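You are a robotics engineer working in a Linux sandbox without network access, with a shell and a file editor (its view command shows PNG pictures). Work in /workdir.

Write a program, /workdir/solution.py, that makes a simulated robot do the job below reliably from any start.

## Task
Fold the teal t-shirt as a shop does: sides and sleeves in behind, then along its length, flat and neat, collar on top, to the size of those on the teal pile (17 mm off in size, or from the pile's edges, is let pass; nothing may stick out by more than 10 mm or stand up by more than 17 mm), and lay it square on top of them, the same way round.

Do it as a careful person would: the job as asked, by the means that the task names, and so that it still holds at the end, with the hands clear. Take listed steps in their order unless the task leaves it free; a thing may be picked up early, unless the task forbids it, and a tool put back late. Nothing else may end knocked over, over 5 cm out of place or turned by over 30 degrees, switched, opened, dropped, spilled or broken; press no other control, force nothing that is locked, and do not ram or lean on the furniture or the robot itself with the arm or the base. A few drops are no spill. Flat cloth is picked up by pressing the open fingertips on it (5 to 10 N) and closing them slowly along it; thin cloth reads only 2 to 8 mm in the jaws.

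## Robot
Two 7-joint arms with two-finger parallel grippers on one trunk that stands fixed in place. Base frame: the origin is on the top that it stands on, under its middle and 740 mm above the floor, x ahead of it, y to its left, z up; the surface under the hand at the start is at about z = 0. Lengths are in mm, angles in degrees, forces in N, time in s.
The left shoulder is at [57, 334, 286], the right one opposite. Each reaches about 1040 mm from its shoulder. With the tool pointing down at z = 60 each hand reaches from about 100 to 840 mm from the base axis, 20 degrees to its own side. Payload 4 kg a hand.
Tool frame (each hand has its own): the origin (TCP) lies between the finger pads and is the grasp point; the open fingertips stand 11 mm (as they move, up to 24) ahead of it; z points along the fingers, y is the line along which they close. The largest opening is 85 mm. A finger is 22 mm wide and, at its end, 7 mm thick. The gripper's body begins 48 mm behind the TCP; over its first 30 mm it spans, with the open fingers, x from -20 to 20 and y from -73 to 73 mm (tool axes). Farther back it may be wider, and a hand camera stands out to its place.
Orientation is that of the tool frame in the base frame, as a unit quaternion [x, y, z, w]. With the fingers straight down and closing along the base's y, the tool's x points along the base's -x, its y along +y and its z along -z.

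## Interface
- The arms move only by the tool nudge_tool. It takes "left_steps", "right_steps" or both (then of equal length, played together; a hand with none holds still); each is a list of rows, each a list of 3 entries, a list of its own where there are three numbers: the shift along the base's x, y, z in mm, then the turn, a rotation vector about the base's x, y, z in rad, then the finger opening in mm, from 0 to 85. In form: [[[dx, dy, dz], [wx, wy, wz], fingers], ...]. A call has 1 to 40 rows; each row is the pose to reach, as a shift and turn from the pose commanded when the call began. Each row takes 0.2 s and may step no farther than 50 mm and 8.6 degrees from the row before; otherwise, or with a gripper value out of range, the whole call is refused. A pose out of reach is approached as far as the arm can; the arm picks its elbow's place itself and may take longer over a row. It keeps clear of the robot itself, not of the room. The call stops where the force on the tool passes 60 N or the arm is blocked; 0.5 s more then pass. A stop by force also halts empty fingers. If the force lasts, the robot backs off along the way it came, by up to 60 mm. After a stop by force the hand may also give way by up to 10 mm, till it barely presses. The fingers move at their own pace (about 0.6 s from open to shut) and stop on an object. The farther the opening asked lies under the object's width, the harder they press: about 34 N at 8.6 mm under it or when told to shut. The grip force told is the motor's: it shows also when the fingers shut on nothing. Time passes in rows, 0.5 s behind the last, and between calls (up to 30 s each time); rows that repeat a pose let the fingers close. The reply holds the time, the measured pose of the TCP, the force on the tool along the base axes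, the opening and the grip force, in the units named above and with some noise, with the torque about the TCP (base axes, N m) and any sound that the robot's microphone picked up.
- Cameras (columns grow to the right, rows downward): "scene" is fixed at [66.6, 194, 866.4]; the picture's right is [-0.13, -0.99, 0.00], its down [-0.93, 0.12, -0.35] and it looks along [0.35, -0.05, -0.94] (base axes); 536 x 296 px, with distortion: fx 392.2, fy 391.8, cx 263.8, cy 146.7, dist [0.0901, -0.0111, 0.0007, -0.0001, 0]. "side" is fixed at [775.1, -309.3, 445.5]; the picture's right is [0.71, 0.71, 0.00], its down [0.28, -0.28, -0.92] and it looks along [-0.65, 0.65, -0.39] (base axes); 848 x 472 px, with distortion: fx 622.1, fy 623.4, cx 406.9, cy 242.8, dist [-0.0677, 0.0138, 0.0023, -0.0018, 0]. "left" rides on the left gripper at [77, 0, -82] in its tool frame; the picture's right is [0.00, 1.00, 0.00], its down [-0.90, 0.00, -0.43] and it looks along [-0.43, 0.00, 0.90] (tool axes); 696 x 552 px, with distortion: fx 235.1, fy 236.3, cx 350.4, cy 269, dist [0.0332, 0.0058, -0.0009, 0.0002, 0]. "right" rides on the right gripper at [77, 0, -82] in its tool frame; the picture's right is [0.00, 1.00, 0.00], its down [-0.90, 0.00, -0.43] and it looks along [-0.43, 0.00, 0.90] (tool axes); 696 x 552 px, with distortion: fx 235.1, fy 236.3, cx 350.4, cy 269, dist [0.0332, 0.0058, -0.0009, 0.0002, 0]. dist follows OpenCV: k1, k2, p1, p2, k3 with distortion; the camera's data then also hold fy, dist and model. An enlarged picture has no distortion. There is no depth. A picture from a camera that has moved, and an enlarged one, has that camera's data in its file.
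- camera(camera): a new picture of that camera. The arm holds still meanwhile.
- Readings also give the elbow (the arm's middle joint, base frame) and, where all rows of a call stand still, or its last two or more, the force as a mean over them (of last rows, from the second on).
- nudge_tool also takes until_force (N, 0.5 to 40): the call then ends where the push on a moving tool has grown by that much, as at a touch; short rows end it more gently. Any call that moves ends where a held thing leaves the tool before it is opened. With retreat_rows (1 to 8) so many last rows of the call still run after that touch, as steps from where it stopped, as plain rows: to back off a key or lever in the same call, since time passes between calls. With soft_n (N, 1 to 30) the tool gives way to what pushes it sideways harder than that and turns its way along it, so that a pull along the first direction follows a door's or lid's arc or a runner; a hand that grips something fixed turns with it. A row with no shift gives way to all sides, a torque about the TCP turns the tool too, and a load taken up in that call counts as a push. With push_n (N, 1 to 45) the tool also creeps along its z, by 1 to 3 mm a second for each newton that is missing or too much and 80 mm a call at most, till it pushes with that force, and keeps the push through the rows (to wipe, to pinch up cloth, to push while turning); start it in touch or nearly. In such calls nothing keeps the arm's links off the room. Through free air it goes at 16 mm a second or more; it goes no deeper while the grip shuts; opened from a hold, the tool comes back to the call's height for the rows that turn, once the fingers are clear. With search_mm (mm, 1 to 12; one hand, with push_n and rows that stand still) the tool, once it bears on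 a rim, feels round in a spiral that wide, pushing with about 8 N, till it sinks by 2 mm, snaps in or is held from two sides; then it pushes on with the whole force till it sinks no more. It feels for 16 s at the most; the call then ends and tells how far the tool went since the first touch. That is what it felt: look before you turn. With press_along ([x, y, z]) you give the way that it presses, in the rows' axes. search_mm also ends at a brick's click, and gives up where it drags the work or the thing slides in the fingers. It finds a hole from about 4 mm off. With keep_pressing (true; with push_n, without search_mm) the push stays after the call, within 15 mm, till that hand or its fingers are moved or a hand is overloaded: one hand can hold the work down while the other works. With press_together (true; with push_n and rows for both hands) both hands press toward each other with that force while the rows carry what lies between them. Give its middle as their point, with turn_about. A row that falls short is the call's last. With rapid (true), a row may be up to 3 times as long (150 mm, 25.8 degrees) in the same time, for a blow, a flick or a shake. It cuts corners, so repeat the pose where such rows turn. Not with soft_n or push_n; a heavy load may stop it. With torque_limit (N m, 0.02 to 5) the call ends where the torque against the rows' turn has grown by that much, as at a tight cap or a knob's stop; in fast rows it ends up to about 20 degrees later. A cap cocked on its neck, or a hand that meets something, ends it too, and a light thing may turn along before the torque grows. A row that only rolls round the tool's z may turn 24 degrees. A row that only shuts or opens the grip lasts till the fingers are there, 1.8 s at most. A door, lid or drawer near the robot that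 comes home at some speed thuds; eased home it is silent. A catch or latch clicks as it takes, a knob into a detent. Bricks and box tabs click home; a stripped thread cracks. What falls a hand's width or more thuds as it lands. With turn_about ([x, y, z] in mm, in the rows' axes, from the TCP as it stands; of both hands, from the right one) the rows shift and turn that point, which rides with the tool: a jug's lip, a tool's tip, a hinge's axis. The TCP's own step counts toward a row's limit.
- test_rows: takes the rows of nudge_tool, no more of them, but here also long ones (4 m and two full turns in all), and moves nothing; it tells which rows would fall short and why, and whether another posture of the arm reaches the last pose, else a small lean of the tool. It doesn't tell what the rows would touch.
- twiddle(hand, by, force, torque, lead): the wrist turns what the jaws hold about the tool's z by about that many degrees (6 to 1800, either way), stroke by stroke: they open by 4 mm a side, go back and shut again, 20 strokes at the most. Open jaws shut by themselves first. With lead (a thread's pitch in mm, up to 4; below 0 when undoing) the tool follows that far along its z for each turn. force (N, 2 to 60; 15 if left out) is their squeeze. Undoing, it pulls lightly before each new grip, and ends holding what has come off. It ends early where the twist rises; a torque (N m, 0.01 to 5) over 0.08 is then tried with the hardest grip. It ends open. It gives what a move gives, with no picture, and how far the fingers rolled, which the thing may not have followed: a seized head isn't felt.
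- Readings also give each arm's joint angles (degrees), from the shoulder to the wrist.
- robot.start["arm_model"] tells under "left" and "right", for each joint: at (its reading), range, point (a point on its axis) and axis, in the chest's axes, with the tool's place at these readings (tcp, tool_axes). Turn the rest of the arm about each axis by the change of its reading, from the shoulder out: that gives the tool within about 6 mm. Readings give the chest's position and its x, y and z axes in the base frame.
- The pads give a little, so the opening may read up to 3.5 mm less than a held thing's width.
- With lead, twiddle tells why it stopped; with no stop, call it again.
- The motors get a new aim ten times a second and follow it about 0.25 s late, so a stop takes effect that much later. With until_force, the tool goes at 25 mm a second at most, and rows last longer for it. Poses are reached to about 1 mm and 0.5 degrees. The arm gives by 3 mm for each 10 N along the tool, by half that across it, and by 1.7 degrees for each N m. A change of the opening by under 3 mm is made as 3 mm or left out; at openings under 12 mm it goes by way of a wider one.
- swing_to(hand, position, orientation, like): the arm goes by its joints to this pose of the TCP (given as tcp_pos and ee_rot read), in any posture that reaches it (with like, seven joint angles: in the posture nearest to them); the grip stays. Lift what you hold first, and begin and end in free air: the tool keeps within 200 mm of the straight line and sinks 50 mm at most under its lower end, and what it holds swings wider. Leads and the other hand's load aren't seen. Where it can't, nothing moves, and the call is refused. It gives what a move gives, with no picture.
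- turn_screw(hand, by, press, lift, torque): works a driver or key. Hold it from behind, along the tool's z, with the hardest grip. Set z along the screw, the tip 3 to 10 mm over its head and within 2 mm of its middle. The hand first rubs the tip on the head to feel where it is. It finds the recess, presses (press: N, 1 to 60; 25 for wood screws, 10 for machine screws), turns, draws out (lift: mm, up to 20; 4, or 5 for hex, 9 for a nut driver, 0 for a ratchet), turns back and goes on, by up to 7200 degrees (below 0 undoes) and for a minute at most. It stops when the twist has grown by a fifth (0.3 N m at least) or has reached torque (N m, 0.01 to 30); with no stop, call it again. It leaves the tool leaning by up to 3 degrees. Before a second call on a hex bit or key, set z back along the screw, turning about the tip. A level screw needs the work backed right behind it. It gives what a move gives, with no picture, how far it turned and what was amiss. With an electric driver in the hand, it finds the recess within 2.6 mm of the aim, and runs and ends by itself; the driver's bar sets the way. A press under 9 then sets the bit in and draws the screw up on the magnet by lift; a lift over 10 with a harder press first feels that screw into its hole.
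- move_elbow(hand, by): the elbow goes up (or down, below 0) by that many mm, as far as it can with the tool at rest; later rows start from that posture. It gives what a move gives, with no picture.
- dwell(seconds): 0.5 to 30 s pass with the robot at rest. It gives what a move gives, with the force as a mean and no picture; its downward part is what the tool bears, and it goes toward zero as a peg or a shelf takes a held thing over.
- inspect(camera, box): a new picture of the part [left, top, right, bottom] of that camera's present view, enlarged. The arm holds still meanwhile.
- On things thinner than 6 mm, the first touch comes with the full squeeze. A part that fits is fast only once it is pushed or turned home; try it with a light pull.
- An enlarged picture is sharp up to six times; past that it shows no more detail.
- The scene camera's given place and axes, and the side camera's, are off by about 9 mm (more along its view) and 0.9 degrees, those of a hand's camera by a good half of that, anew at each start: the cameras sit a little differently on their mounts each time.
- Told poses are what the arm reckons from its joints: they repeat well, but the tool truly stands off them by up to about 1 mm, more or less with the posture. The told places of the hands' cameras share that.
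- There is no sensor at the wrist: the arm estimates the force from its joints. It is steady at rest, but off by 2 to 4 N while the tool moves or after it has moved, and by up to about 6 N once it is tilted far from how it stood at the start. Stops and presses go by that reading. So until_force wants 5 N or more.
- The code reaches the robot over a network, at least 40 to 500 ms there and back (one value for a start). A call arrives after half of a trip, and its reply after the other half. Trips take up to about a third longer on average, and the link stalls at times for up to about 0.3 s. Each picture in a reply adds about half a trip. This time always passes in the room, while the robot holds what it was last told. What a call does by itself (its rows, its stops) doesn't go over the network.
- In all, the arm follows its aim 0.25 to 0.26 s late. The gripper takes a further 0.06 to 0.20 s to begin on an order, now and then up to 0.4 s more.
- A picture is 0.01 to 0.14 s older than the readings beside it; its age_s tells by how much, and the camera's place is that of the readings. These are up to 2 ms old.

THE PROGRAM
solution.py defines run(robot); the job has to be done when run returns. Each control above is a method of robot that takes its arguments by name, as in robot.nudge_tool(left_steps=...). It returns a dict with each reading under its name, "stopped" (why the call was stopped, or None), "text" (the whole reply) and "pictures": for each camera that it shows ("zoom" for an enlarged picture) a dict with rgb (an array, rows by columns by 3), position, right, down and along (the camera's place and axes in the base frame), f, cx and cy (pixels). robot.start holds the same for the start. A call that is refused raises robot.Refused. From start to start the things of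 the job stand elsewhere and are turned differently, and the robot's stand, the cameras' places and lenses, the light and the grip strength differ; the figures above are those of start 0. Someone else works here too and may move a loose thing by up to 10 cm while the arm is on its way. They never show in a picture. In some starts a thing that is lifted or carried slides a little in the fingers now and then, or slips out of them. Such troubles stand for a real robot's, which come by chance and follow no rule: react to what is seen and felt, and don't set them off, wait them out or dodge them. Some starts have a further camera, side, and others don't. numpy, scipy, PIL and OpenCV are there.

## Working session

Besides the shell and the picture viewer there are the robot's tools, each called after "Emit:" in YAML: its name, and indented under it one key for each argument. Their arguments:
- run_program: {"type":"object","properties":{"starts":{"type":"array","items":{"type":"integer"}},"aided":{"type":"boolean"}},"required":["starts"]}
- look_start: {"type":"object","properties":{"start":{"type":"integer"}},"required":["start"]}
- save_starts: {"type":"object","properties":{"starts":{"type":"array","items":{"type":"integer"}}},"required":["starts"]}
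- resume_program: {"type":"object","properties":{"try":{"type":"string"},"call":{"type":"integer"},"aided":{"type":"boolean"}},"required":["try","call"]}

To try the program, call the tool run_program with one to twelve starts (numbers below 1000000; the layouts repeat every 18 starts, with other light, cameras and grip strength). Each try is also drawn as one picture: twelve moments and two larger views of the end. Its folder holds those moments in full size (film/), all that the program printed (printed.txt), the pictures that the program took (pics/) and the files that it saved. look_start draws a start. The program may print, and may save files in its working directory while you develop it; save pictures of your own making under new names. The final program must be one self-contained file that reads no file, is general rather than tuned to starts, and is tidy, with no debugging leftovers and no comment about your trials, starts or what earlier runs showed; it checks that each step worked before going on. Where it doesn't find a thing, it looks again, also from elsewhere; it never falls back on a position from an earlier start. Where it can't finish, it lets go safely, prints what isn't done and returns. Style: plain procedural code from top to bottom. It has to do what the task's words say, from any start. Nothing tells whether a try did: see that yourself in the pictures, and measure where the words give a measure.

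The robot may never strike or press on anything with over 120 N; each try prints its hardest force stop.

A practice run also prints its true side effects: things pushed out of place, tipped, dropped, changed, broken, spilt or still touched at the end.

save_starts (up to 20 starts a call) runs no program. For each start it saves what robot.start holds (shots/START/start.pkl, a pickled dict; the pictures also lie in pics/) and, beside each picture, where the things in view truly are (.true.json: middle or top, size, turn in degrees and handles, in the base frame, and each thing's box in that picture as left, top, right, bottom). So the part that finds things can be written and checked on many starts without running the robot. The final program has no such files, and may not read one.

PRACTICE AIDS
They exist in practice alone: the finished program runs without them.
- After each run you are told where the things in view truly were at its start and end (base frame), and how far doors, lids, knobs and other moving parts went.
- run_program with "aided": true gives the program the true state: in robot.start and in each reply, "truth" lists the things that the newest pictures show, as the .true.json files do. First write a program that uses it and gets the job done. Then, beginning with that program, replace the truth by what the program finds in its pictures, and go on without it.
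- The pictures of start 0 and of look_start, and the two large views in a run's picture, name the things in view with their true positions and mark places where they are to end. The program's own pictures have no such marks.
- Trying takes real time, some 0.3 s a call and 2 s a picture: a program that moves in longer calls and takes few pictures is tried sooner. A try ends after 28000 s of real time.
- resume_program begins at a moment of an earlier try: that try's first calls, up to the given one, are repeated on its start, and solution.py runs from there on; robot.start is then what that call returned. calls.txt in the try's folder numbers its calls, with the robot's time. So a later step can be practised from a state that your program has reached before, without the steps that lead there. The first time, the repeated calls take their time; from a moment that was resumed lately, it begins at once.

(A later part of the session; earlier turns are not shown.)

View /workdir/dev/sheet_scene.png

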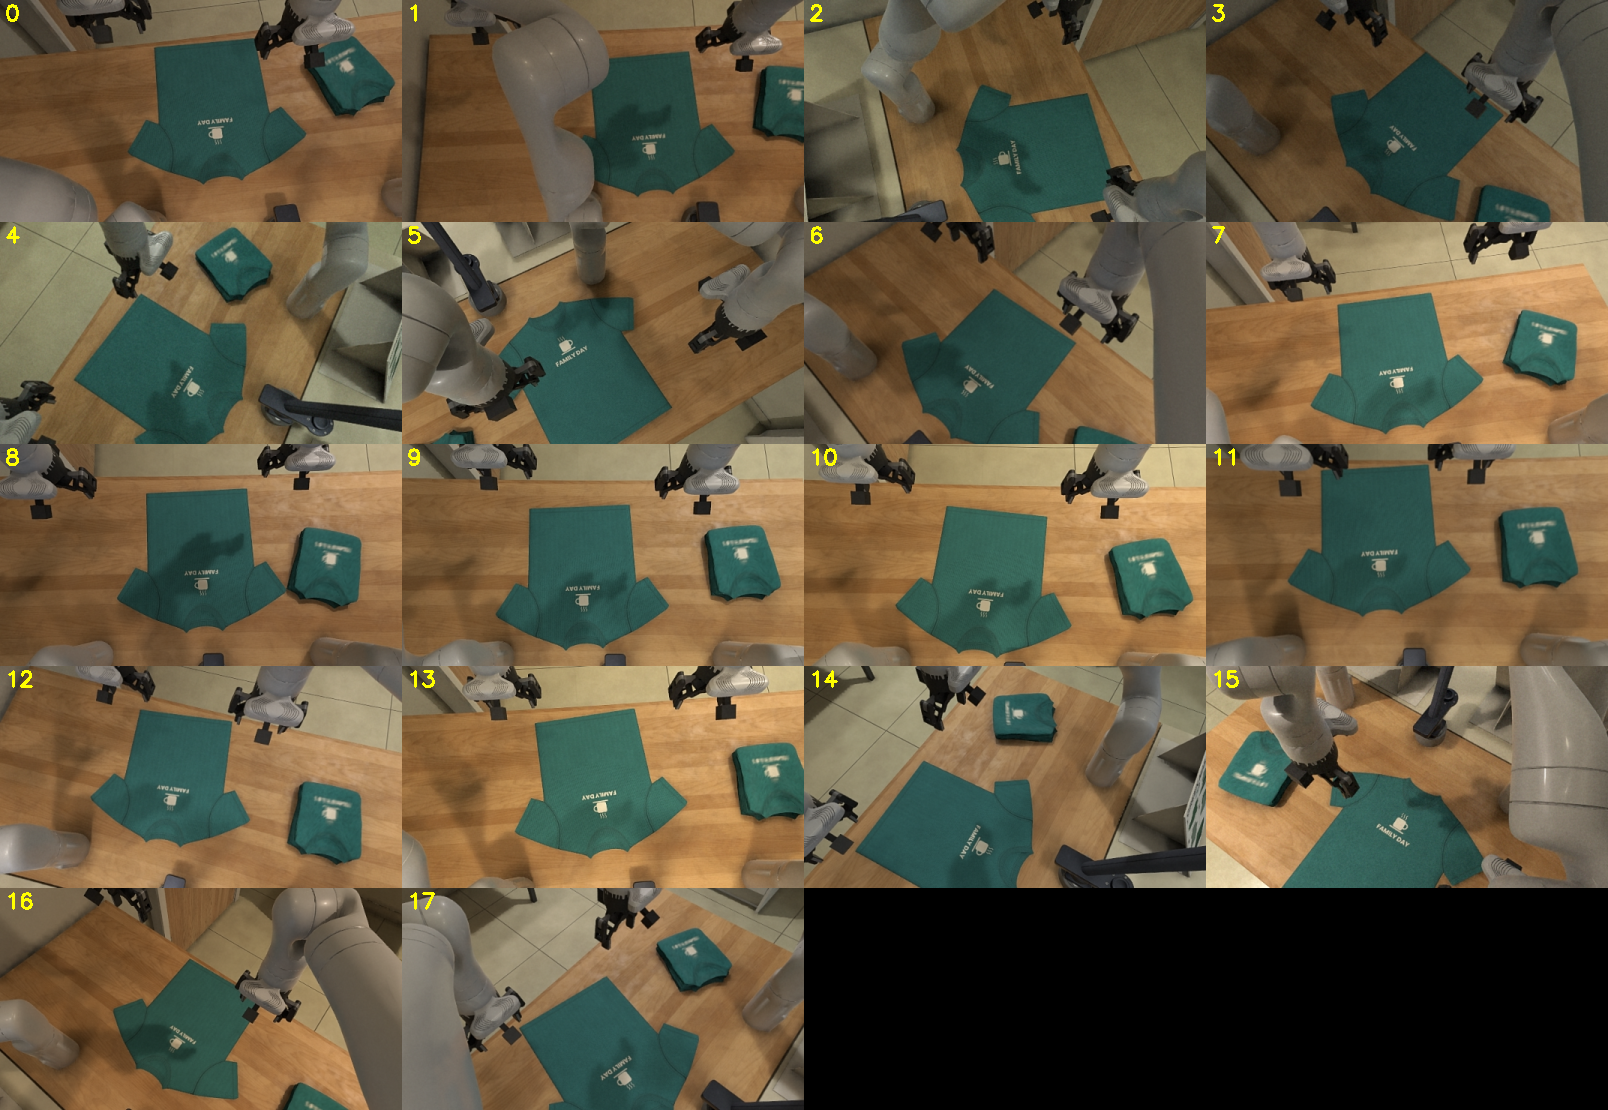

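View /workdir/dev/sheet_right.png

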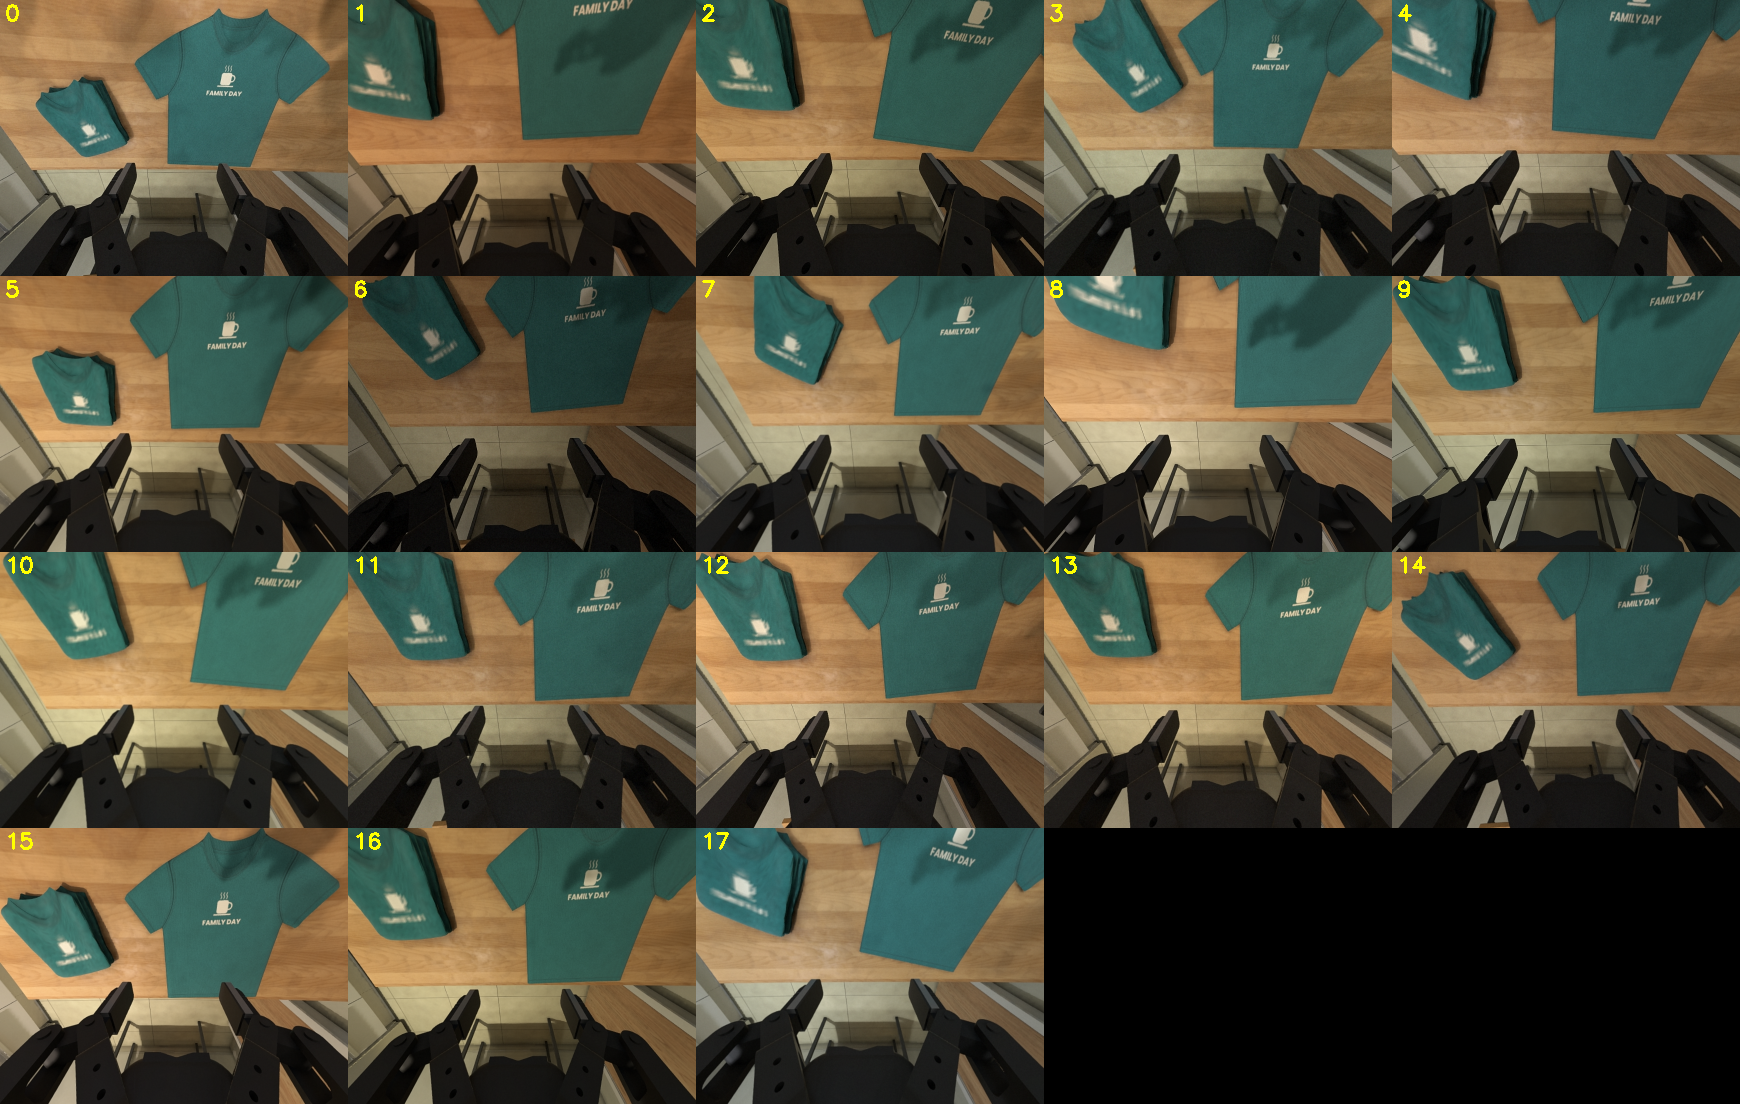

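```bash
cd /workdir; cat > dev/lib0.py <<'E'
import time, pickle
import numpy as np, cv2
from scipy.spatial.transform import Rotation as Rot

HANDS = ('left', 'right')
DOWN = Rot.from_quat([0, 1, 0, 0])
cmd = {}
last = {}

def pose(yaw, lean=(0, 0)):
    """tool down, turned by yaw (deg); lean: horizontal direction of the wrist, its length the angle (deg)"""
    return Rot.from_rotvec(np.radians([-lean[1], lean[0], 0])) * Rot.from_euler('z', yaw, degrees=True) * DOWN

def sync(r, hands=HANDS):
    last.update(r)
    for h in hands:
        g = cmd[h][2] if h in cmd else (min(85., r[h + '_finger_gap']) if r[h + '_gripper_force'] < 5 else 0.)
        cmd[h] = (np.array(r[h + '_tcp_pos'], float), Rot.from_quat(r[h + '_ee_rot']), g)

def brief(r):
    s = 't=%.1f ' % r['clock']
    for h in HANDS:
        s += '| %s %s F%s gap %.1f/%.0f ' % (h[0], r[h + '_tcp_pos'], r[h + '_ft_force'], r[h + '_finger_gap'], r[h + '_gripper_force'])
    return s + str(r['stopped'] or '')

def play(robot, paths, **kw):
    n = len(next(iter(paths.values())))
    for i in range(0, n, 40):
        args = {}
        for h, p in paths.items():
            p0, r0, _ = cmd[h]
            args[h + '_steps'] = [[[float(v) for v in q - p0], [float(v) for v in (r * r0.inv()).as_rotvec()], float(g)] for q, r, g in p[i:i + 40]]
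        r = robot.nudge_tool(**args, **kw)
        last.update(r)
        for h, p in paths.items():
            q, rr, g = p[i:i + 40][-1]
            cmd[h] = (np.array(q, float), rr, g)
        if r['stopped'] or kw:
            sync(r, list(paths))
        print(brief(r))
        if r['stopped']:
            break
    return r

def line(h_start, goal, n):
    p0, r0, g0 = h_start
    p1, r1, g1 = goal
    w = (r1 * r0.inv()).as_rotvec()
    return [(p0 + (np.array(p1) - p0) * k / n, Rot.from_rotvec(w * k / n) * r0, g1) for k in range(1, n + 1)]

def fill(h, g):
    return tuple(cmd[h][i] if (i >= len(g) or g[i] is None) else (np.array(g[i], float) if i == 0 else g[i]) for i in range(3))

def go(robot, step=45, hold=0, opts={}, **goals):
    goals = {h: fill(h, g) for h, g in goals.items()}
    n = 1
    for h, g in goals.items():
        n = max(n, np.linalg.norm(g[0] - cmd[h][0]) / step, np.degrees((g[1] * cmd[h][1].inv()).magnitude()) / 8.3)
    n = int(np.ceil(n))
    return play(robot, {h: line(cmd[h], g, n) + [g] * hold for h, g in goals.items()}, **opts)

def snap(robot, *cams):
    for c in cams:
        r = robot.camera(camera=c)
    return r
E
cat > dev/e1.py <<'E'
def run(robot):
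    sync(robot.start)
    print(robot.start.get('truth'))
    t0=time.time()
    L=np.array([582,245,0.]); R=np.array([573,-20,0.])
    r=go(robot,left=(L+[0,0,60],pose(90),35),right=(R+[0,0,60],pose(-90),35))
    print(r['text']); print(list(r['pictures']), time.time()-t0)
    r=go(robot,left=(L+[0,0,30],),right=(R+[0,0,30],))
    r=go(robot,left=(L+[0,0,10],),right=(R+[0,0,10],),step=4,opts=dict(until_force=5))
    print(r['text']); print(time.time()-t0)
    snap(robot,'side','left')
    r=play(robot,{h:[(cmd[h][0],cmd[h][1],g) for g in [35,35,35,35,30,25,20,15,10,5,0,0,0]] for h in HANDS},push_n=7)
    print(r['text']); print(time.time()-t0)
    snap(robot,'side','left')
    r=go(robot,left=(L+[-20,0,100],),right=(R+[-20,0,100],),step=20)
    print(r['text']); print(time.time()-t0)
    r=snap(robot,'side','left','scene')
    print(r.get('truth'))
    print(time.time()-t0)
E
cat dev/lib0.py dev/e1.py > solution.py
```

```text
(no output)
```

Emit:
run_program:
  starts: [0]
  aided: true

```text
start 0: the program ran to its end; ended at 16 s after 12 calls; force stops 0; side effects: day tee is still touched; picture: runs/002_start0/film.png
truly, at the start (base frame, mm): teal t-shirt middle [371.0, 119.0, 2.0], its own corners (two of the hem, then the upper outer ends) [[597.0, -55.0, 2.0], [608.0, 278.0, 2.0], [264.0, 375.0, 3.0], [248.0, -129.0, 3.0]], the middle of its top edge [168.0, 126.0, 2.0], 100% lying open; folded teal t-shirt middle [419.0, -300.0, 31.0], turned 110.0 degrees; folded teal t-shirt middle [406.0, -299.0, 10.0], turned 107.0 degrees
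truly, at the end (base frame, mm): teal t-shirt middle [380.0, 119.0, 13.0], its own corners (two of the hem, then the upper outer ends) [[563.0, -50.0, 64.0], [577.0, 271.0, 63.0], [279.0, 375.0, 3.0], [262.0, -129.0, 2.0]], the middle of its top edge [182.0, 126.0, 2.0], 95% lying open; folded teal t-shirt middle [419.0, -300.0, 31.0], turned 110.0 degrees; folded teal t-shirt middle [406.0, -299.0, 10.0], turned 107.0 degrees
ft_ee_rot: [0.708, -0.706, 0.003, -0.004]
left_ft_force: [-1.1, 0.4, 7.2]
left_mean force: [-0.92, 0.61, 6.83]
left_wrist_torque: [-0.04, -0.37, -0.13]
left_finger_gap: 5.2
left_gripper_force: 4.8
left_joint angles: [-0.4, 49.8, -16.3, 88.4, 18.3, 43.9, 66.2]
left_elbow: [380.1, 337.8, 559.1]
right_tcp_pos: [574.7, -19.0, 26.5]
right_ee_rot: [0.707, 0.708, 0.003, 0.001]
right_ft_force: [1.1, 1.7, 6.8]
right_mean force: [0.77, 1.29, 6.91]
right_wrist_torque: [-0.19, -0.02, 0.2]
right_finger_gap: 3.6
right_gripper_force: 33.8
right_joint angles: [39.3, 56.1, 16.8, 71.5, -17.1, 54.5, 70.4]
right_elbow: [334.9, -112.1, 519.2]
left joints allow a turn about the tool's z of: [140.0, -300.0]
right joints allow a turn about the tool's z of: [270.0, -150.0]
chest position: [-0.0, -0.0, 285.8]
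chest axes: [[1.0, 0.0, 0.0003], [0.0, 1.0, 0.0001], [-0.0003, -0.0001, 1.0]]
168.80029296875
t=15.9 | l [559.5, 245.0, 95.4] F[-1.3, 1.1, -0.7] gap 4.8/4 | r [550.6, -21.2, 96.5] F[-0.4, 0.9, 0.3] gap 3.6/33 
clock: 15.9
left_tcp_pos: [559.5, 245.0, 95.4]
left_ee_rot: [0.708, -0.706, 0.001, -0.002]
left_ft_force: [-1.3, 1.1, -0.7]
left_wrist_torque: [-0.15, -0.34, -0.2]
left_finger_gap: 4.8
left_gripper_force: 4.4
left_joint angles: [-1.9, 41.3, -18.8, 90.9, 16.2, 50.3, 66.9]
left_elbow: [336.0, 345.0, 603.2]
right_tcp_pos: [550.6, -21.2, 96.5]
right_ee_rot: [0.706, 0.708, -0.001, 0.0]
right_ft_force: [-0.4, 0.9, 0.3]
right_wrist_torque: [-0.08, 0.04, 0.15]
right_finger_gap: 3.6
right_gripper_force: 33.4
right_joint angles: [40.9, 48.2, 17.2, 74.0, -14.8, 60.0, 68.3]
right_elbow: [301.9, -128.1, 565.1]
left joints allow a turn about the tool's z of: [140.0, -300.0]
right joints allow a turn about the tool's z of: [270.0, -150.0]
chest position: [0.1, -0.0, 285.8]
chest axes: [[1.0, 0.0, 0.0], [0.0, 1.0, 0.0], [0.0, 0.0, 1.0]]
213.49596190452576
[{'name': 'teal t-shirt', 'centre': [380.0, 119.0, 13.0], 'corners': [[563.0, -50.0, 63.0], [577.0, 271.0, 63.0], [279.0, 375.0, 3.0], [262.0, -129.0, 2.0]], 'top_z': 83.0, 'own_corners': [[563.0, -50.0, 63.0], [577.0, 271.0, 63.0], [279.0, 375.0, 3.0], [262.0, -129.0, 2.0]], 'lies_open': 0.95, 'neck': [182.0, 126.0, 2.0]}, {'name': 'folded teal t-shirt', 'centre': [419.0, -300.0, 31.0], 'size': [189.0, 229.0, 21.0], 'yaw': 110.0, 'tilt': 0, 'foot_top_z': [21.0, 42.0]}, {'name': 'folded teal t-shirt', 'centre': [406.0, -299.0, 10.0], 'size': [189.0, 229.0, 21.0], 'yaw': 107.0, 'tilt': 0, 'foot_top_z': [-2.0, 22.0]}]
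225.51936221122742
```

```bash
cd /workdir; ls -la --time-style=full-iso runs runs/002_start0 runs/002_start0/*/; cat runs/002_start0/calls.txt; grep -E "^t=|^[0-9]|^\['" runs/002_start0/printed.txt
```

```text
runs:
total 12
drwxr-xr-x 3 agent agent 4096 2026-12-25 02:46:57.195143266 +0000 .
drwxr-xr-x 7 agent agent 4096 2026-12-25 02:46:57.195143266 +0000 ..
drwxr-xr-x 4 agent agent 4096 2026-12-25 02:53:03.839143266 +0000 002_start0

runs/002_start0:
total 988
drwxr-xr-x 4 agent agent   4096 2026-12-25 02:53:03.839143266 +0000 .
drwxr-xr-x 3 agent agent   4096 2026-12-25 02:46:57.195143266 +0000 ..
-rw-r--r-- 1 agent agent    210 1970-01-01 00:00:00.000000000 +0000 calls.txt
drwxr-xr-x 2 agent agent   4096 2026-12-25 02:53:03.819143266 +0000 film
-rw-r--r-- 1 agent agent 976989 1970-01-01 00:00:00.000000000 +0000 film.png
drwxr-xr-x 2 agent agent   4096 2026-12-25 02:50:44.431231807 +0000 pics
-rw-r--r-- 1 agent agent   5657 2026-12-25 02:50:44.435143266 +0000 printed.txt
-rw-r--r-- 1 agent agent   3347 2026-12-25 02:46:57.206227453 +0000 solution.py

runs/002_start0/film/:
total 2584
drwxr-xr-x 2 agent agent   4096 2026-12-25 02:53:03.819143266 +0000 .
drwxr-xr-x 4 agent agent   4096 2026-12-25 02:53:03.839143266 +0000 ..
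-rw-r--r-- 1 agent agent 232942 1970-01-01 00:00:00.000000000 +0000 00_0s.png
-rw-r--r-- 1 agent agent 232942 1970-01-01 00:00:00.000000000 +0000 01_0s.png
-rw-r--r-- 1 agent agent 198784 1970-01-01 00:00:00.000000000 +0000 02_5s.png
-rw-r--r-- 1 agent agent 198784 1970-01-01 00:00:00.000000000 +0000 03_5s.png
-rw-r--r-- 1 agent agent 198784 1970-01-01 00:00:00.000000000 +0000 04_5s.png
-rw-r--r-- 1 agent agent 198756 1970-01-01 00:00:00.000000000 +0000 05_14s.png
-rw-r--r-- 1 agent agent 198756 1970-01-01 00:00:00.000000000 +0000 06_14s.png
-rw-r--r-- 1 agent agent 230198 1970-01-01 00:00:00.000000000 +0000 07_16s.png
-rw-r--r-- 1 agent agent 230198 1970-01-01 00:00:00.000000000 +0000 08_16s.png
-rw-r--r-- 1 agent agent 230198 1970-01-01 00:00:00.000000000 +0000 09_16s.png
-rw-r--r-- 1 agent agent 229760 1970-01-01 00:00:00.000000000 +0000 10_16s.png
-rw-r--r-- 1 agent agent 229760 1970-01-01 00:00:00.000000000 +0000 11_16s.png

runs/002_start0/pics/:
total 5220
drwxr-xr-x 2 agent agent   4096 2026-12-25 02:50:44.431231807 +0000 .
drwxr-xr-x 4 agent agent   4096 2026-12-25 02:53:03.839143266 +0000 ..
-rw-r--r-- 1 agent agent    269 1970-01-01 00:00:00.000000000 +0000 000_left.json
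-rw-r--r-- 1 agent agent 572758 1970-01-01 00:00:00.000000000 +0000 000_left.png
-rw-r--r-- 1 agent agent    270 1970-01-01 00:00:00.000000000 +0000 000_right.json
-rw-r--r-- 1 agent agent 556513 1970-01-01 00:00:00.000000000 +0000 000_right.png
-rw-r--r-- 1 agent agent    274 1970-01-01 00:00:00.000000000 +0000 000_scene.json
-rw-r--r-- 1 agent agent 225362 1970-01-01 00:00:00.000000000 +0000 000_scene.png
-rw-r--r-- 1 agent agent    274 1970-01-01 00:00:00.000000000 +0000 000_side.json
-rw-r--r-- 1 agent agent 492121 1970-01-01 00:00:00.000000000 +0000 000_side.png
-rw-r--r-- 1 agent agent    274 1970-01-01 00:00:00.000000000 +0000 005_side.json
-rw-r--r-- 1 agent agent 500426 1970-01-01 00:00:00.000000000 +0000 005_side.png
-rw-r--r-- 1 agent agent    270 1970-01-01 00:00:00.000000000 +0000 006_left.json
-rw-r--r-- 1 agent agent 564606 1970-01-01 00:00:00.000000000 +0000 006_left.png
-rw-r--r-- 1 agent agent    274 1970-01-01 00:00:00.000000000 +0000 009_side.json
-rw-r--r-- 1 agent agent 499600 1970-01-01 00:00:00.000000000 +0000 009_side.png
-rw-r--r-- 1 agent agent    274 1970-01-01 00:00:00.000000000 +0000 010_left.json
-rw-r--r-- 1 agent agent 567194 1970-01-01 00:00:00.000000000 +0000 010_left.png
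-rw-r--r-- 1 agent agent    274 1970-01-01 00:00:00.000000000 +0000 012_side.json
-rw-r--r-- 1 agent agent 495187 1970-01-01 00:00:00.000000000 +0000 012_side.png
-rw-r--r-- 1 agent agent    272 1970-01-01 00:00:00.000000000 +0000 013_left.json
-rw-r--r-- 1 agent agent 575459 1970-01-01 00:00:00.000000000 +0000 013_left.png
-rw-r--r-- 1 agent agent    274 1970-01-01 00:00:00.000000000 +0000 014_scene.json
-rw-r--r-- 1 agent agent 223446 1970-01-01 00:00:00.000000000 +0000 014_scene.png
1 3.1 s nudge_tool
2 3.9 s nudge_tool
3 5.2 s nudge_tool
4 5.3 s camera
5 5.4 s camera
6 14.3 s nudge_tool
7 14.3 s camera
8 14.5 s camera
9 15.9 s nudge_tool
10 16.0 s camera
11 16.2 s camera
12 16.3 s camera
t=3.1 | l [582.4, 244.7, 59.4] F[-1.4, -0.1, 0.3] gap 35.6/0 | r [573.4, -20.1, 60.2] F[0.0, 1.6, 0.0] gap 35.2/0 
t=3.9 | l [582.0, 245.3, 30.9] F[-1.5, 1.1, -0.1] gap 35.6/0 | r [573.1, -19.4, 30.7] F[-0.6, -0.3, 0.8] gap 35.2/0 
t=5.2 | l [582.5, 245.3, 25.5] F[-1.6, 1.4, 1.2] gap 35.6/0 | r [573.5, -19.5, 26.1] F[-0.5, 0.4, 1.2] gap 35.6/0 stopped in row 4 (left hand): the force on the tool changed by as much as was asked; the commanded pose now lies on the row's line, as far along as the tool got
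24.133092164993286
t=14.3 | l [583.9, 244.9, 25.9] F[-1.1, 0.4, 7.2] gap 5.2/5 | r [574.7, -19.0, 26.5] F[1.1, 1.7, 6.8] gap 3.6/34 
168.80029296875
t=15.9 | l [559.5, 245.0, 95.4] F[-1.3, 1.1, -0.7] gap 4.8/4 | r [550.6, -21.2, 96.5] F[-0.4, 0.9, 0.3] gap 3.6/33 
213.49596190452576
225.51936221122742
```

View /workdir/runs/002_start0/film.png

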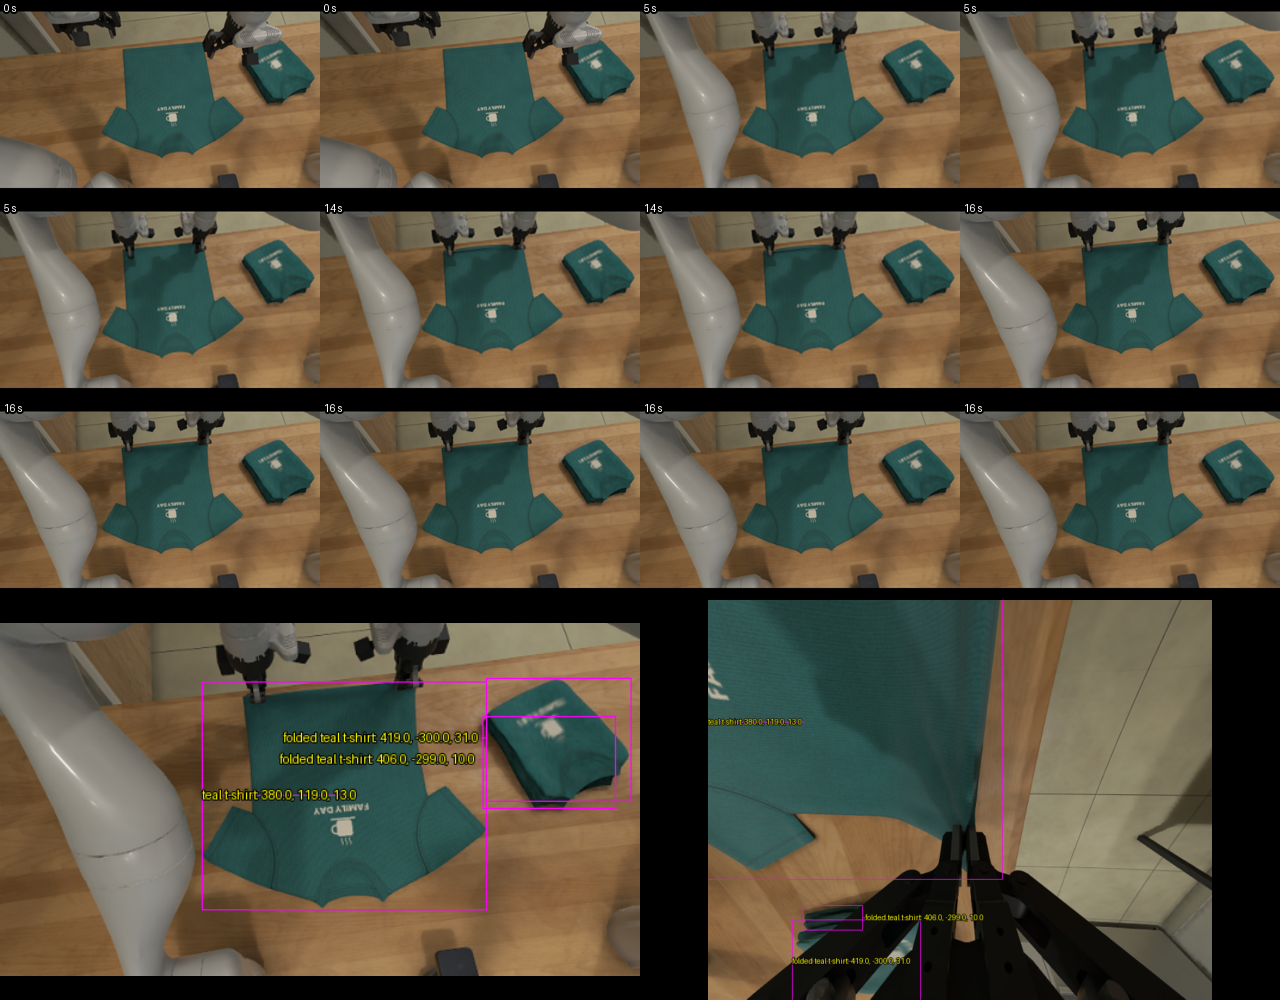

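```bash
cd /workdir; cat > dev/mont.py <<'E'
import sys, cv2, numpy as np, os
out=sys.argv[1]; cols=int(sys.argv[2]); W=int(sys.argv[3]); fs=sys.argv[4:]
ims=[]
for f in fs:
    crop=None
    if ':' in f:
        f,c=f.split(':'); crop=[int(v) for v in c.split(',')]
    im=cv2.imread(f)
    if crop: im=im[crop[1]:crop[3],crop[0]:crop[2]]
    im=cv2.resize(im,(W,int(im.shape[0]*W/im.shape[1])),interpolation=cv2.INTER_AREA if W<im.shape[1] else cv2.INTER_CUBIC)
    cv2.putText(im,os.path.basename(f)[:-4],(3,14),0,0.5,(0,255,255),1)
    ims.append(im)
rows=[]
for i in range(0,len(ims),cols):
    r=ims[i:i+cols]; H=max(a.shape[0] for a in r)
    r=[np.pad(a,((0,H-a.shape[0]),(0,0),(0,0))) for a in r]
    r+= [np.zeros_like(r[0])]*(cols-len(r))
    rows.append(np.hstack(r))
cv2.imwrite(out,np.vstack(rows))
E
P=runs/002_start0/pics; python3 dev/mont.py dev/m.png 3 560 $P/005_side.png $P/009_side.png $P/012_side.png $P/006_left.png:150,150,550,450 $P/010_left.png:150,150,550,450 $P/013_left.png:150,150,550,450; head -30 runs/002_start0/printed.txt
```

```text
[{'name': 'teal t-shirt', 'centre': [371.0, 119.0, 2.0], 'corners': [[597.0, -55.0, 2.0], [608.0, 278.0, 2.0], [264.0, 375.0, 3.0], [248.0, -129.0, 3.0]], 'top_z': 8.0, 'own_corners': [[597.0, -55.0, 2.0], [608.0, 278.0, 2.0], [264.0, 375.0, 3.0], [248.0, -129.0, 3.0]], 'lies_open': 1.0, 'neck': [168.0, 126.0, 2.0]}, {'name': 'folded teal t-shirt', 'centre': [419.0, -300.0, 31.0], 'size': [189.0, 229.0, 21.0], 'yaw': 110.0, 'tilt': 0, 'foot_top_z': [21.0, 42.0]}, {'name': 'folded teal t-shirt', 'centre': [406.0, -299.0, 10.0], 'size': [189.0, 229.0, 21.0], 'yaw': 107.0, 'tilt': 0, 'foot_top_z': [-2.0, 22.0]}]
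t=3.1 | l [582.4, 244.7, 59.4] F[-1.4, -0.1, 0.3] gap 35.6/0 | r [573.4, -20.1, 60.2] F[0.0, 1.6, 0.0] gap 35.2/0 
clock: 3.1
left_tcp_pos: [582.4, 244.7, 59.4]
left_ee_rot: [0.707, -0.707, -0.001, 0.001]
left_ft_force: [-1.4, -0.1, 0.3]
left_wrist_torque: [0.13, -0.43, 0.01]
left_finger_gap: 35.6
left_gripper_force: 0.0
left_joint angles: [-1.2, 47.0, -17.7, 86.8, 17.0, 49.1, 67.6]
left_elbow: [365.9, 342.0, 573.9]
right_tcp_pos: [573.4, -20.1, 60.2]
right_ee_rot: [0.708, 0.706, 0.001, 0.0]
right_ft_force: [0.0, 1.6, 0.0]
right_wrist_torque: [-0.46, -0.01, 0.16]
right_finger_gap: 35.2
right_gripper_force: 0.0
right_joint angles: [39.1, 53.2, 16.6, 70.6, -15.7, 58.2, 69.3]
right_elbow: [325.9, -121.1, 536.0]
left joints allow a turn about the tool's z of: [140.0, -300.0]
right joints allow a turn about the tool's z of: [270.0, -150.0]
chest position: [0.1, -0.0, 285.8]
chest axes: [[1.0, 0.0, 0.0], [0.0, 1.0, 0.0], [0.0, 0.0, 1.0]]
[] 8.583258628845215
t=3.9 | l [582.0, 245.3, 30.9] F[-1.5, 1.1, -0.1] gap 35.6/0 | r [573.1, -19.4, 30.7] F[-0.6, -0.3, 0.8] gap 35.2/0 
t=5.2 | l [582.5, 245.3, 25.5] F[-1.6, 1.4, 1.2] gap 35.6/0 | r [573.5, -19.5, 26.1] F[-0.5, 0.4, 1.2] gap 35.6/0 stopped in row 4 (left hand): the force on the tool changed by as much as was asked; the commanded pose now lies on the row's line, as far along as the tool got
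clock: 5.2
left_tcp_pos: [582.5, 245.3, 25.5]
left_ee_rot: [0.707, -0.707, 0.001, 0.0]
left_ft_force: [-1.6, 1.4, 1.2]
```

View /workdir/dev/m.png

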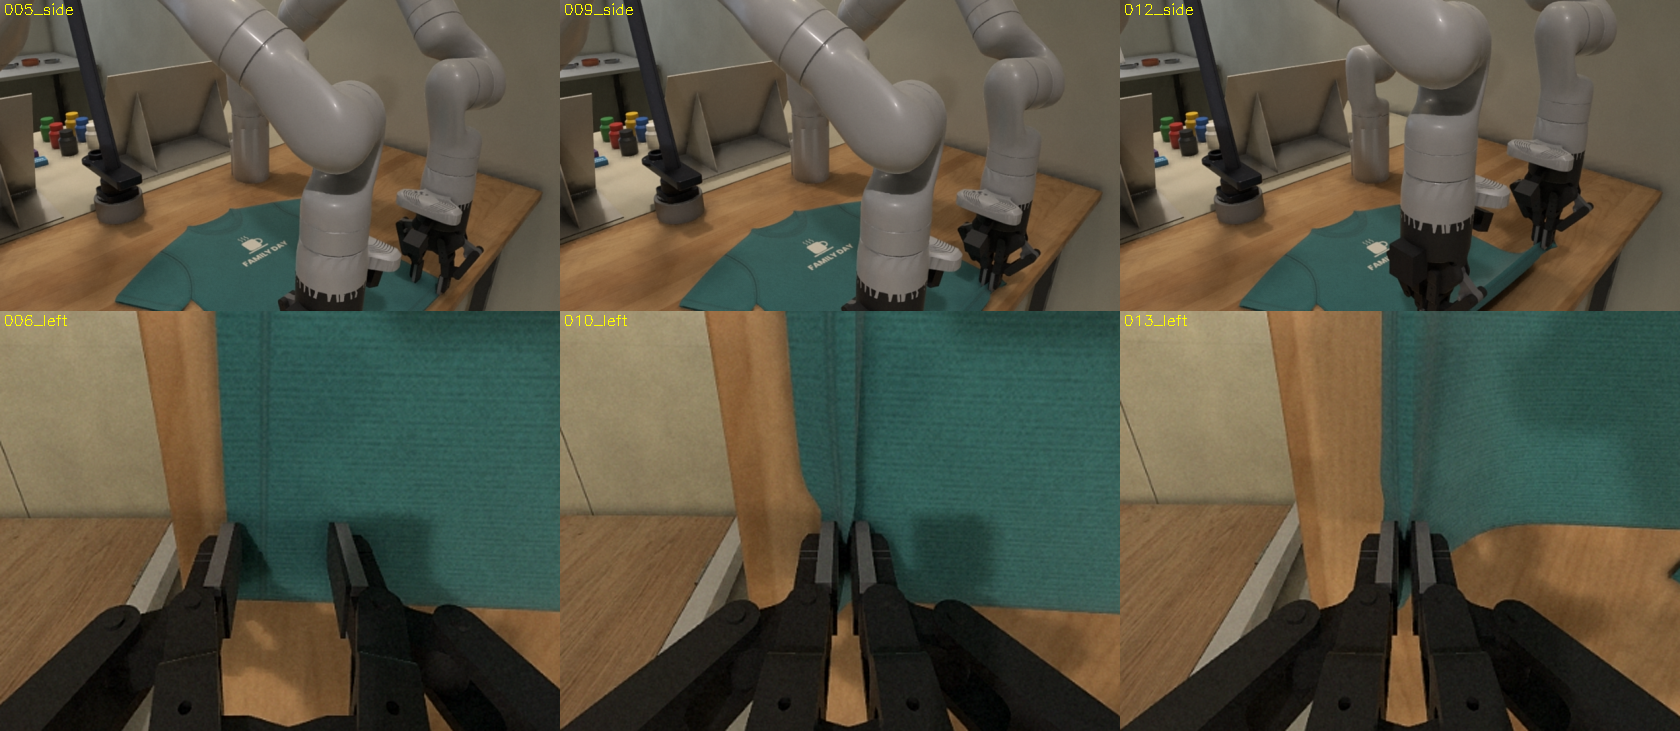

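```bash
cd /workdir; which gcc g++ cc clang; python3 -c "import numba" ; pip list 2>/dev/null | head -40; cat > dev/vis.py <<'E'
import numpy as np, cv2, json, pickle
def load(f):
    p=json.load(open(f[:-4]+'.json')); p={k:(np.array(v,float) if isinstance(v,list) else v) for k,v in p.items()}
    p['rgb']=cv2.imread(f)[:,:,::-1].copy(); return p
def project(p,P):
    d=P-p['position']; z=d@p['along']; x=d@p['right']/z; y=d@p['down']/z
    k=p.get('dist',np.zeros(5)); r2=x*x+y*y; s=1+k[0]*r2+k[1]*r2**2+k[4]*r2**3
    xd=x*s+2*k[2]*x*y+k[3]*(r2+2*x*x); yd=y*s+k[2]*(r2+2*y*y)+2*k[3]*x*y
    uv=np.stack([p['f']*xd+p['cx'],p.get('fy',p['f'])*yd+p['cy']],-1); uv[(z<1)|(r2>6)]=-1000
    return uv
def ortho(p,z=2,x0=50,x1=700,y0=-600,y1=500,res=1.,grid=True):
    xs=np.arange(x1,x0,-res); ys=np.arange(y1,y0,-res)
    X,Y=np.meshgrid(xs,ys,indexing='ij')
    uv=project(p,np.stack([X,Y,np.full_like(X,z)],-1)).astype(np.float32)
    im=cv2.remap(p['rgb'],uv[...,0],uv[...,1],cv2.INTER_CUBIC)[:,:,::-1].copy()
    if grid:
        for x in range(int(np.ceil(x0/50))*50,int(x1),50):
            for y in range(int(np.ceil(y0/50))*50,int(y1),50):
                cv2.drawMarker(im,(int((y1-y)/res),int((x1-x)/res)),(0,255,255),cv2.MARKER_CROSS,5,1)
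            cv2.putText(im,str(x),(0,int((x1-x)/res)),0,0.35,(255,255,255),1)
        for y in range(int(np.ceil(y0/50))*50,int(y1),50): cv2.putText(im,str(y),(int((y1-y)/res)-10,10),0,0.35,(255,255,255),1)
    return im
E
python3 - <<'E'
import sys; sys.path.insert(0,'dev')
from vis import *
s=pickle.load(open('shots/0/start.pkl','rb'))
a=ortho(s['pictures']['right'],y0=-500,y1=450,res=.8)
cv2.imwrite('dev/m.png',a)
E
```

```text
which: no gcc in (/usr/local/sbin:/usr/local/bin:/usr/sbin:/usr/bin:/sbin:/bin)
which: no g++ in (/usr/local/sbin:/usr/local/bin:/usr/sbin:/usr/bin:/sbin:/bin)
which: no cc in (/usr/local/sbin:/usr/local/bin:/usr/sbin:/usr/bin:/sbin:/bin)
which: no clang in (/usr/local/sbin:/usr/local/bin:/usr/sbin:/usr/bin:/sbin:/bin)
Traceback (most recent call last):
  File "<string>", line 1, in <module>
    import numba
ModuleNotFoundError: No module named 'numba'
```

View /workdir/dev/m.png

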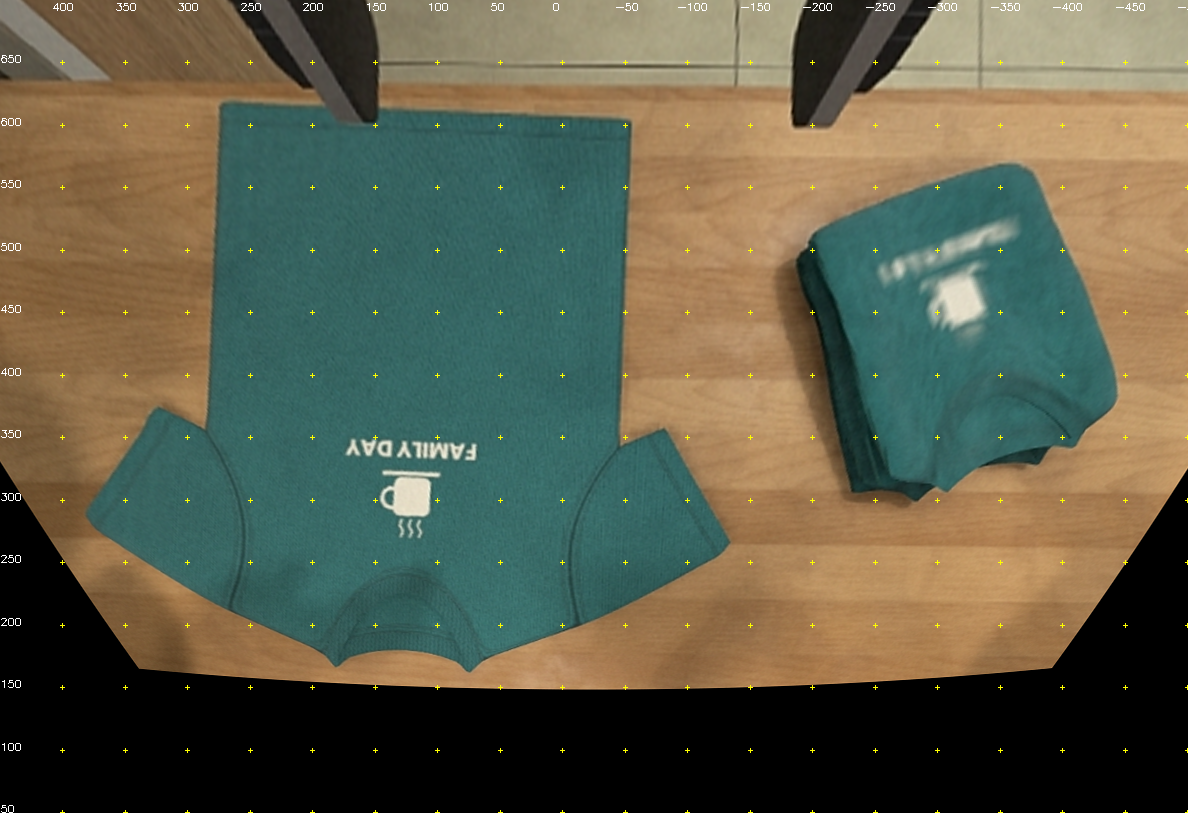

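```bash
cd /workdir; cat >> dev/lib0.py <<'E'

def unit(v):
    v = np.array(v, float)
    return v / np.linalg.norm(v)

def ang(v):
    return np.degrees(np.arctan2(v[1], v[0]))

def dirv(a):
    return np.array([np.cos(np.radians(a)), np.sin(np.radians(a)), 0.])

Z = np.array([0, 0, 1.])
TIP = 24.

def tcp(tip, rot):
    return np.array(tip, float) - TIP * rot.apply([0, 0, 1])

def track(robot, keys, step=45, hold=0, **kw):
    """keys: list of {hand: (tip, rot, gap)} passed in one call"""
    hands = list(keys[0])
    cur = {h: cmd[h] for h in hands}
    paths = {h: [] for h in hands}
    for k in keys:
        g = {h: (tcp(k[h][0], k[h][1]), k[h][1], k[h][2]) for h in hands}
        n = k.get('n', 1)
        for h in hands:
            n = max(n, np.linalg.norm(g[h][0] - cur[h][0]) / k.get('step', step), np.degrees((g[h][1] * cur[h][1].inv()).magnitude()) / 8.3)
        n = int(np.ceil(n))
        for h in hands:
            paths[h] += line(cur[h], g[h], n)
        cur = g
    for h in hands:
        paths[h] += [cur[h]] * hold
    return play(robot, paths, **kw)

STARTS = [[371,119],[301,131],[339,79],[387,34],[322,59],[324,143],[320,54],[352,103],[342,27],[299,94],[301,80],[370,96],[355,99],[361,96],[344,73],[386,96],[381,65],[322,71]]
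def shirt_truth(r):
    return [t for t in r['truth'] if t['name'] == 'teal t-shirt'][0]
def layout(r):
    c = shirt_truth(r)['centre'][:2]
    return int(np.argmin([np.hypot(c[0] - a, c[1] - b) for a, b in STARTS]))
E
sed -i "s/hands = list(keys\[0\])/hands = [h for h in keys[0] if h in HANDS]/" dev/lib0.py
cat > dev/e2.py <<'E'
def run(robot):
    sync(robot.start)
    t0=time.time(); print('wall',t0)
    k=layout(robot.start)
    V={0:dict(inset=20,gap=30,push=1,hang=600,drag=0,tilt=30),
       7:dict(inset=8,gap=40,push=1,hang=650,drag=50,tilt=45),
       9:dict(inset=20,gap=30,push=0,hang=690,drag=90,tilt=45),
       13:dict(inset=8,gap=40,push=0,hang=600,drag=0,tilt=45)}[k]
    print(V)
    T=shirt_truth(robot.start); c=np.array(T['own_corners']); c[:,2]=0
    mid=(c[0]+c[1])/2; v=unit(c[1]-c[0]); u=np.cross(v,Z); a=ang(u)
    S={'left':1,'right':-1}
    def key(mid,a,z,tilt,gap,half=135,**kw):
        u=dirv(a); v=dirv(a+90)
        return dict({h:(mid+S[h]*half*v+z*Z,pose(a+90*S[h],-tilt*u[:2]),gap) for h in HANDS},**kw)
    p=mid-V['inset']*u
    track(robot,[key(p,a,30,0,V['gap']),key(p,a,8,0,V['gap']),key(p,a,0.5,0,V['gap'],n=2)])
    print(time.time()-t0)
    if V['push']:
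        play(robot,{h:[(cmd[h][0],cmd[h][1],g) for g in [V['gap'],15,0]] for h in HANDS},push_n=7)
    else:
        track(robot,[key(p,a,-1.5+0.2*i,0,g) for i,g in enumerate([V['gap'],V['gap'],28,20,12,0,0,0])])
    print(time.time()-t0)
    snap(robot,'left')
    H=np.array([V['hang'],90,0.])
    track(robot,[key(p,a,20,0,0),key(p*.7+H*.3-40*u,a*.7,250,V['tilt']*.5,0),key(H,0,465,V['tilt'],0)])
    print(time.time()-t0)
    snap(robot,'side','scene')
    E=np.array([190,60,0.])
    track(robot,[key(H,0,430,V['tilt'],0),key(E+[V['drag']*.5,0,0],0,25,0,0),key(E,0,8,0,0)],step=35)
    print(time.time()-t0)
    snap(robot,'side','left')
    track(robot,[key(E,0,8,0,40,n=2),key(E+[0,0,0],0,40,0,40,n=2),key(E+[120,0,0],0,330,0,85,half=200)])
    print(time.time()-t0)
    r=snap(robot,'side','left','right','scene')
    print(shirt_truth(r)); print('wall',time.time())
E
cat dev/lib0.py dev/e2.py > solution.py
```

```text
(no output)
```

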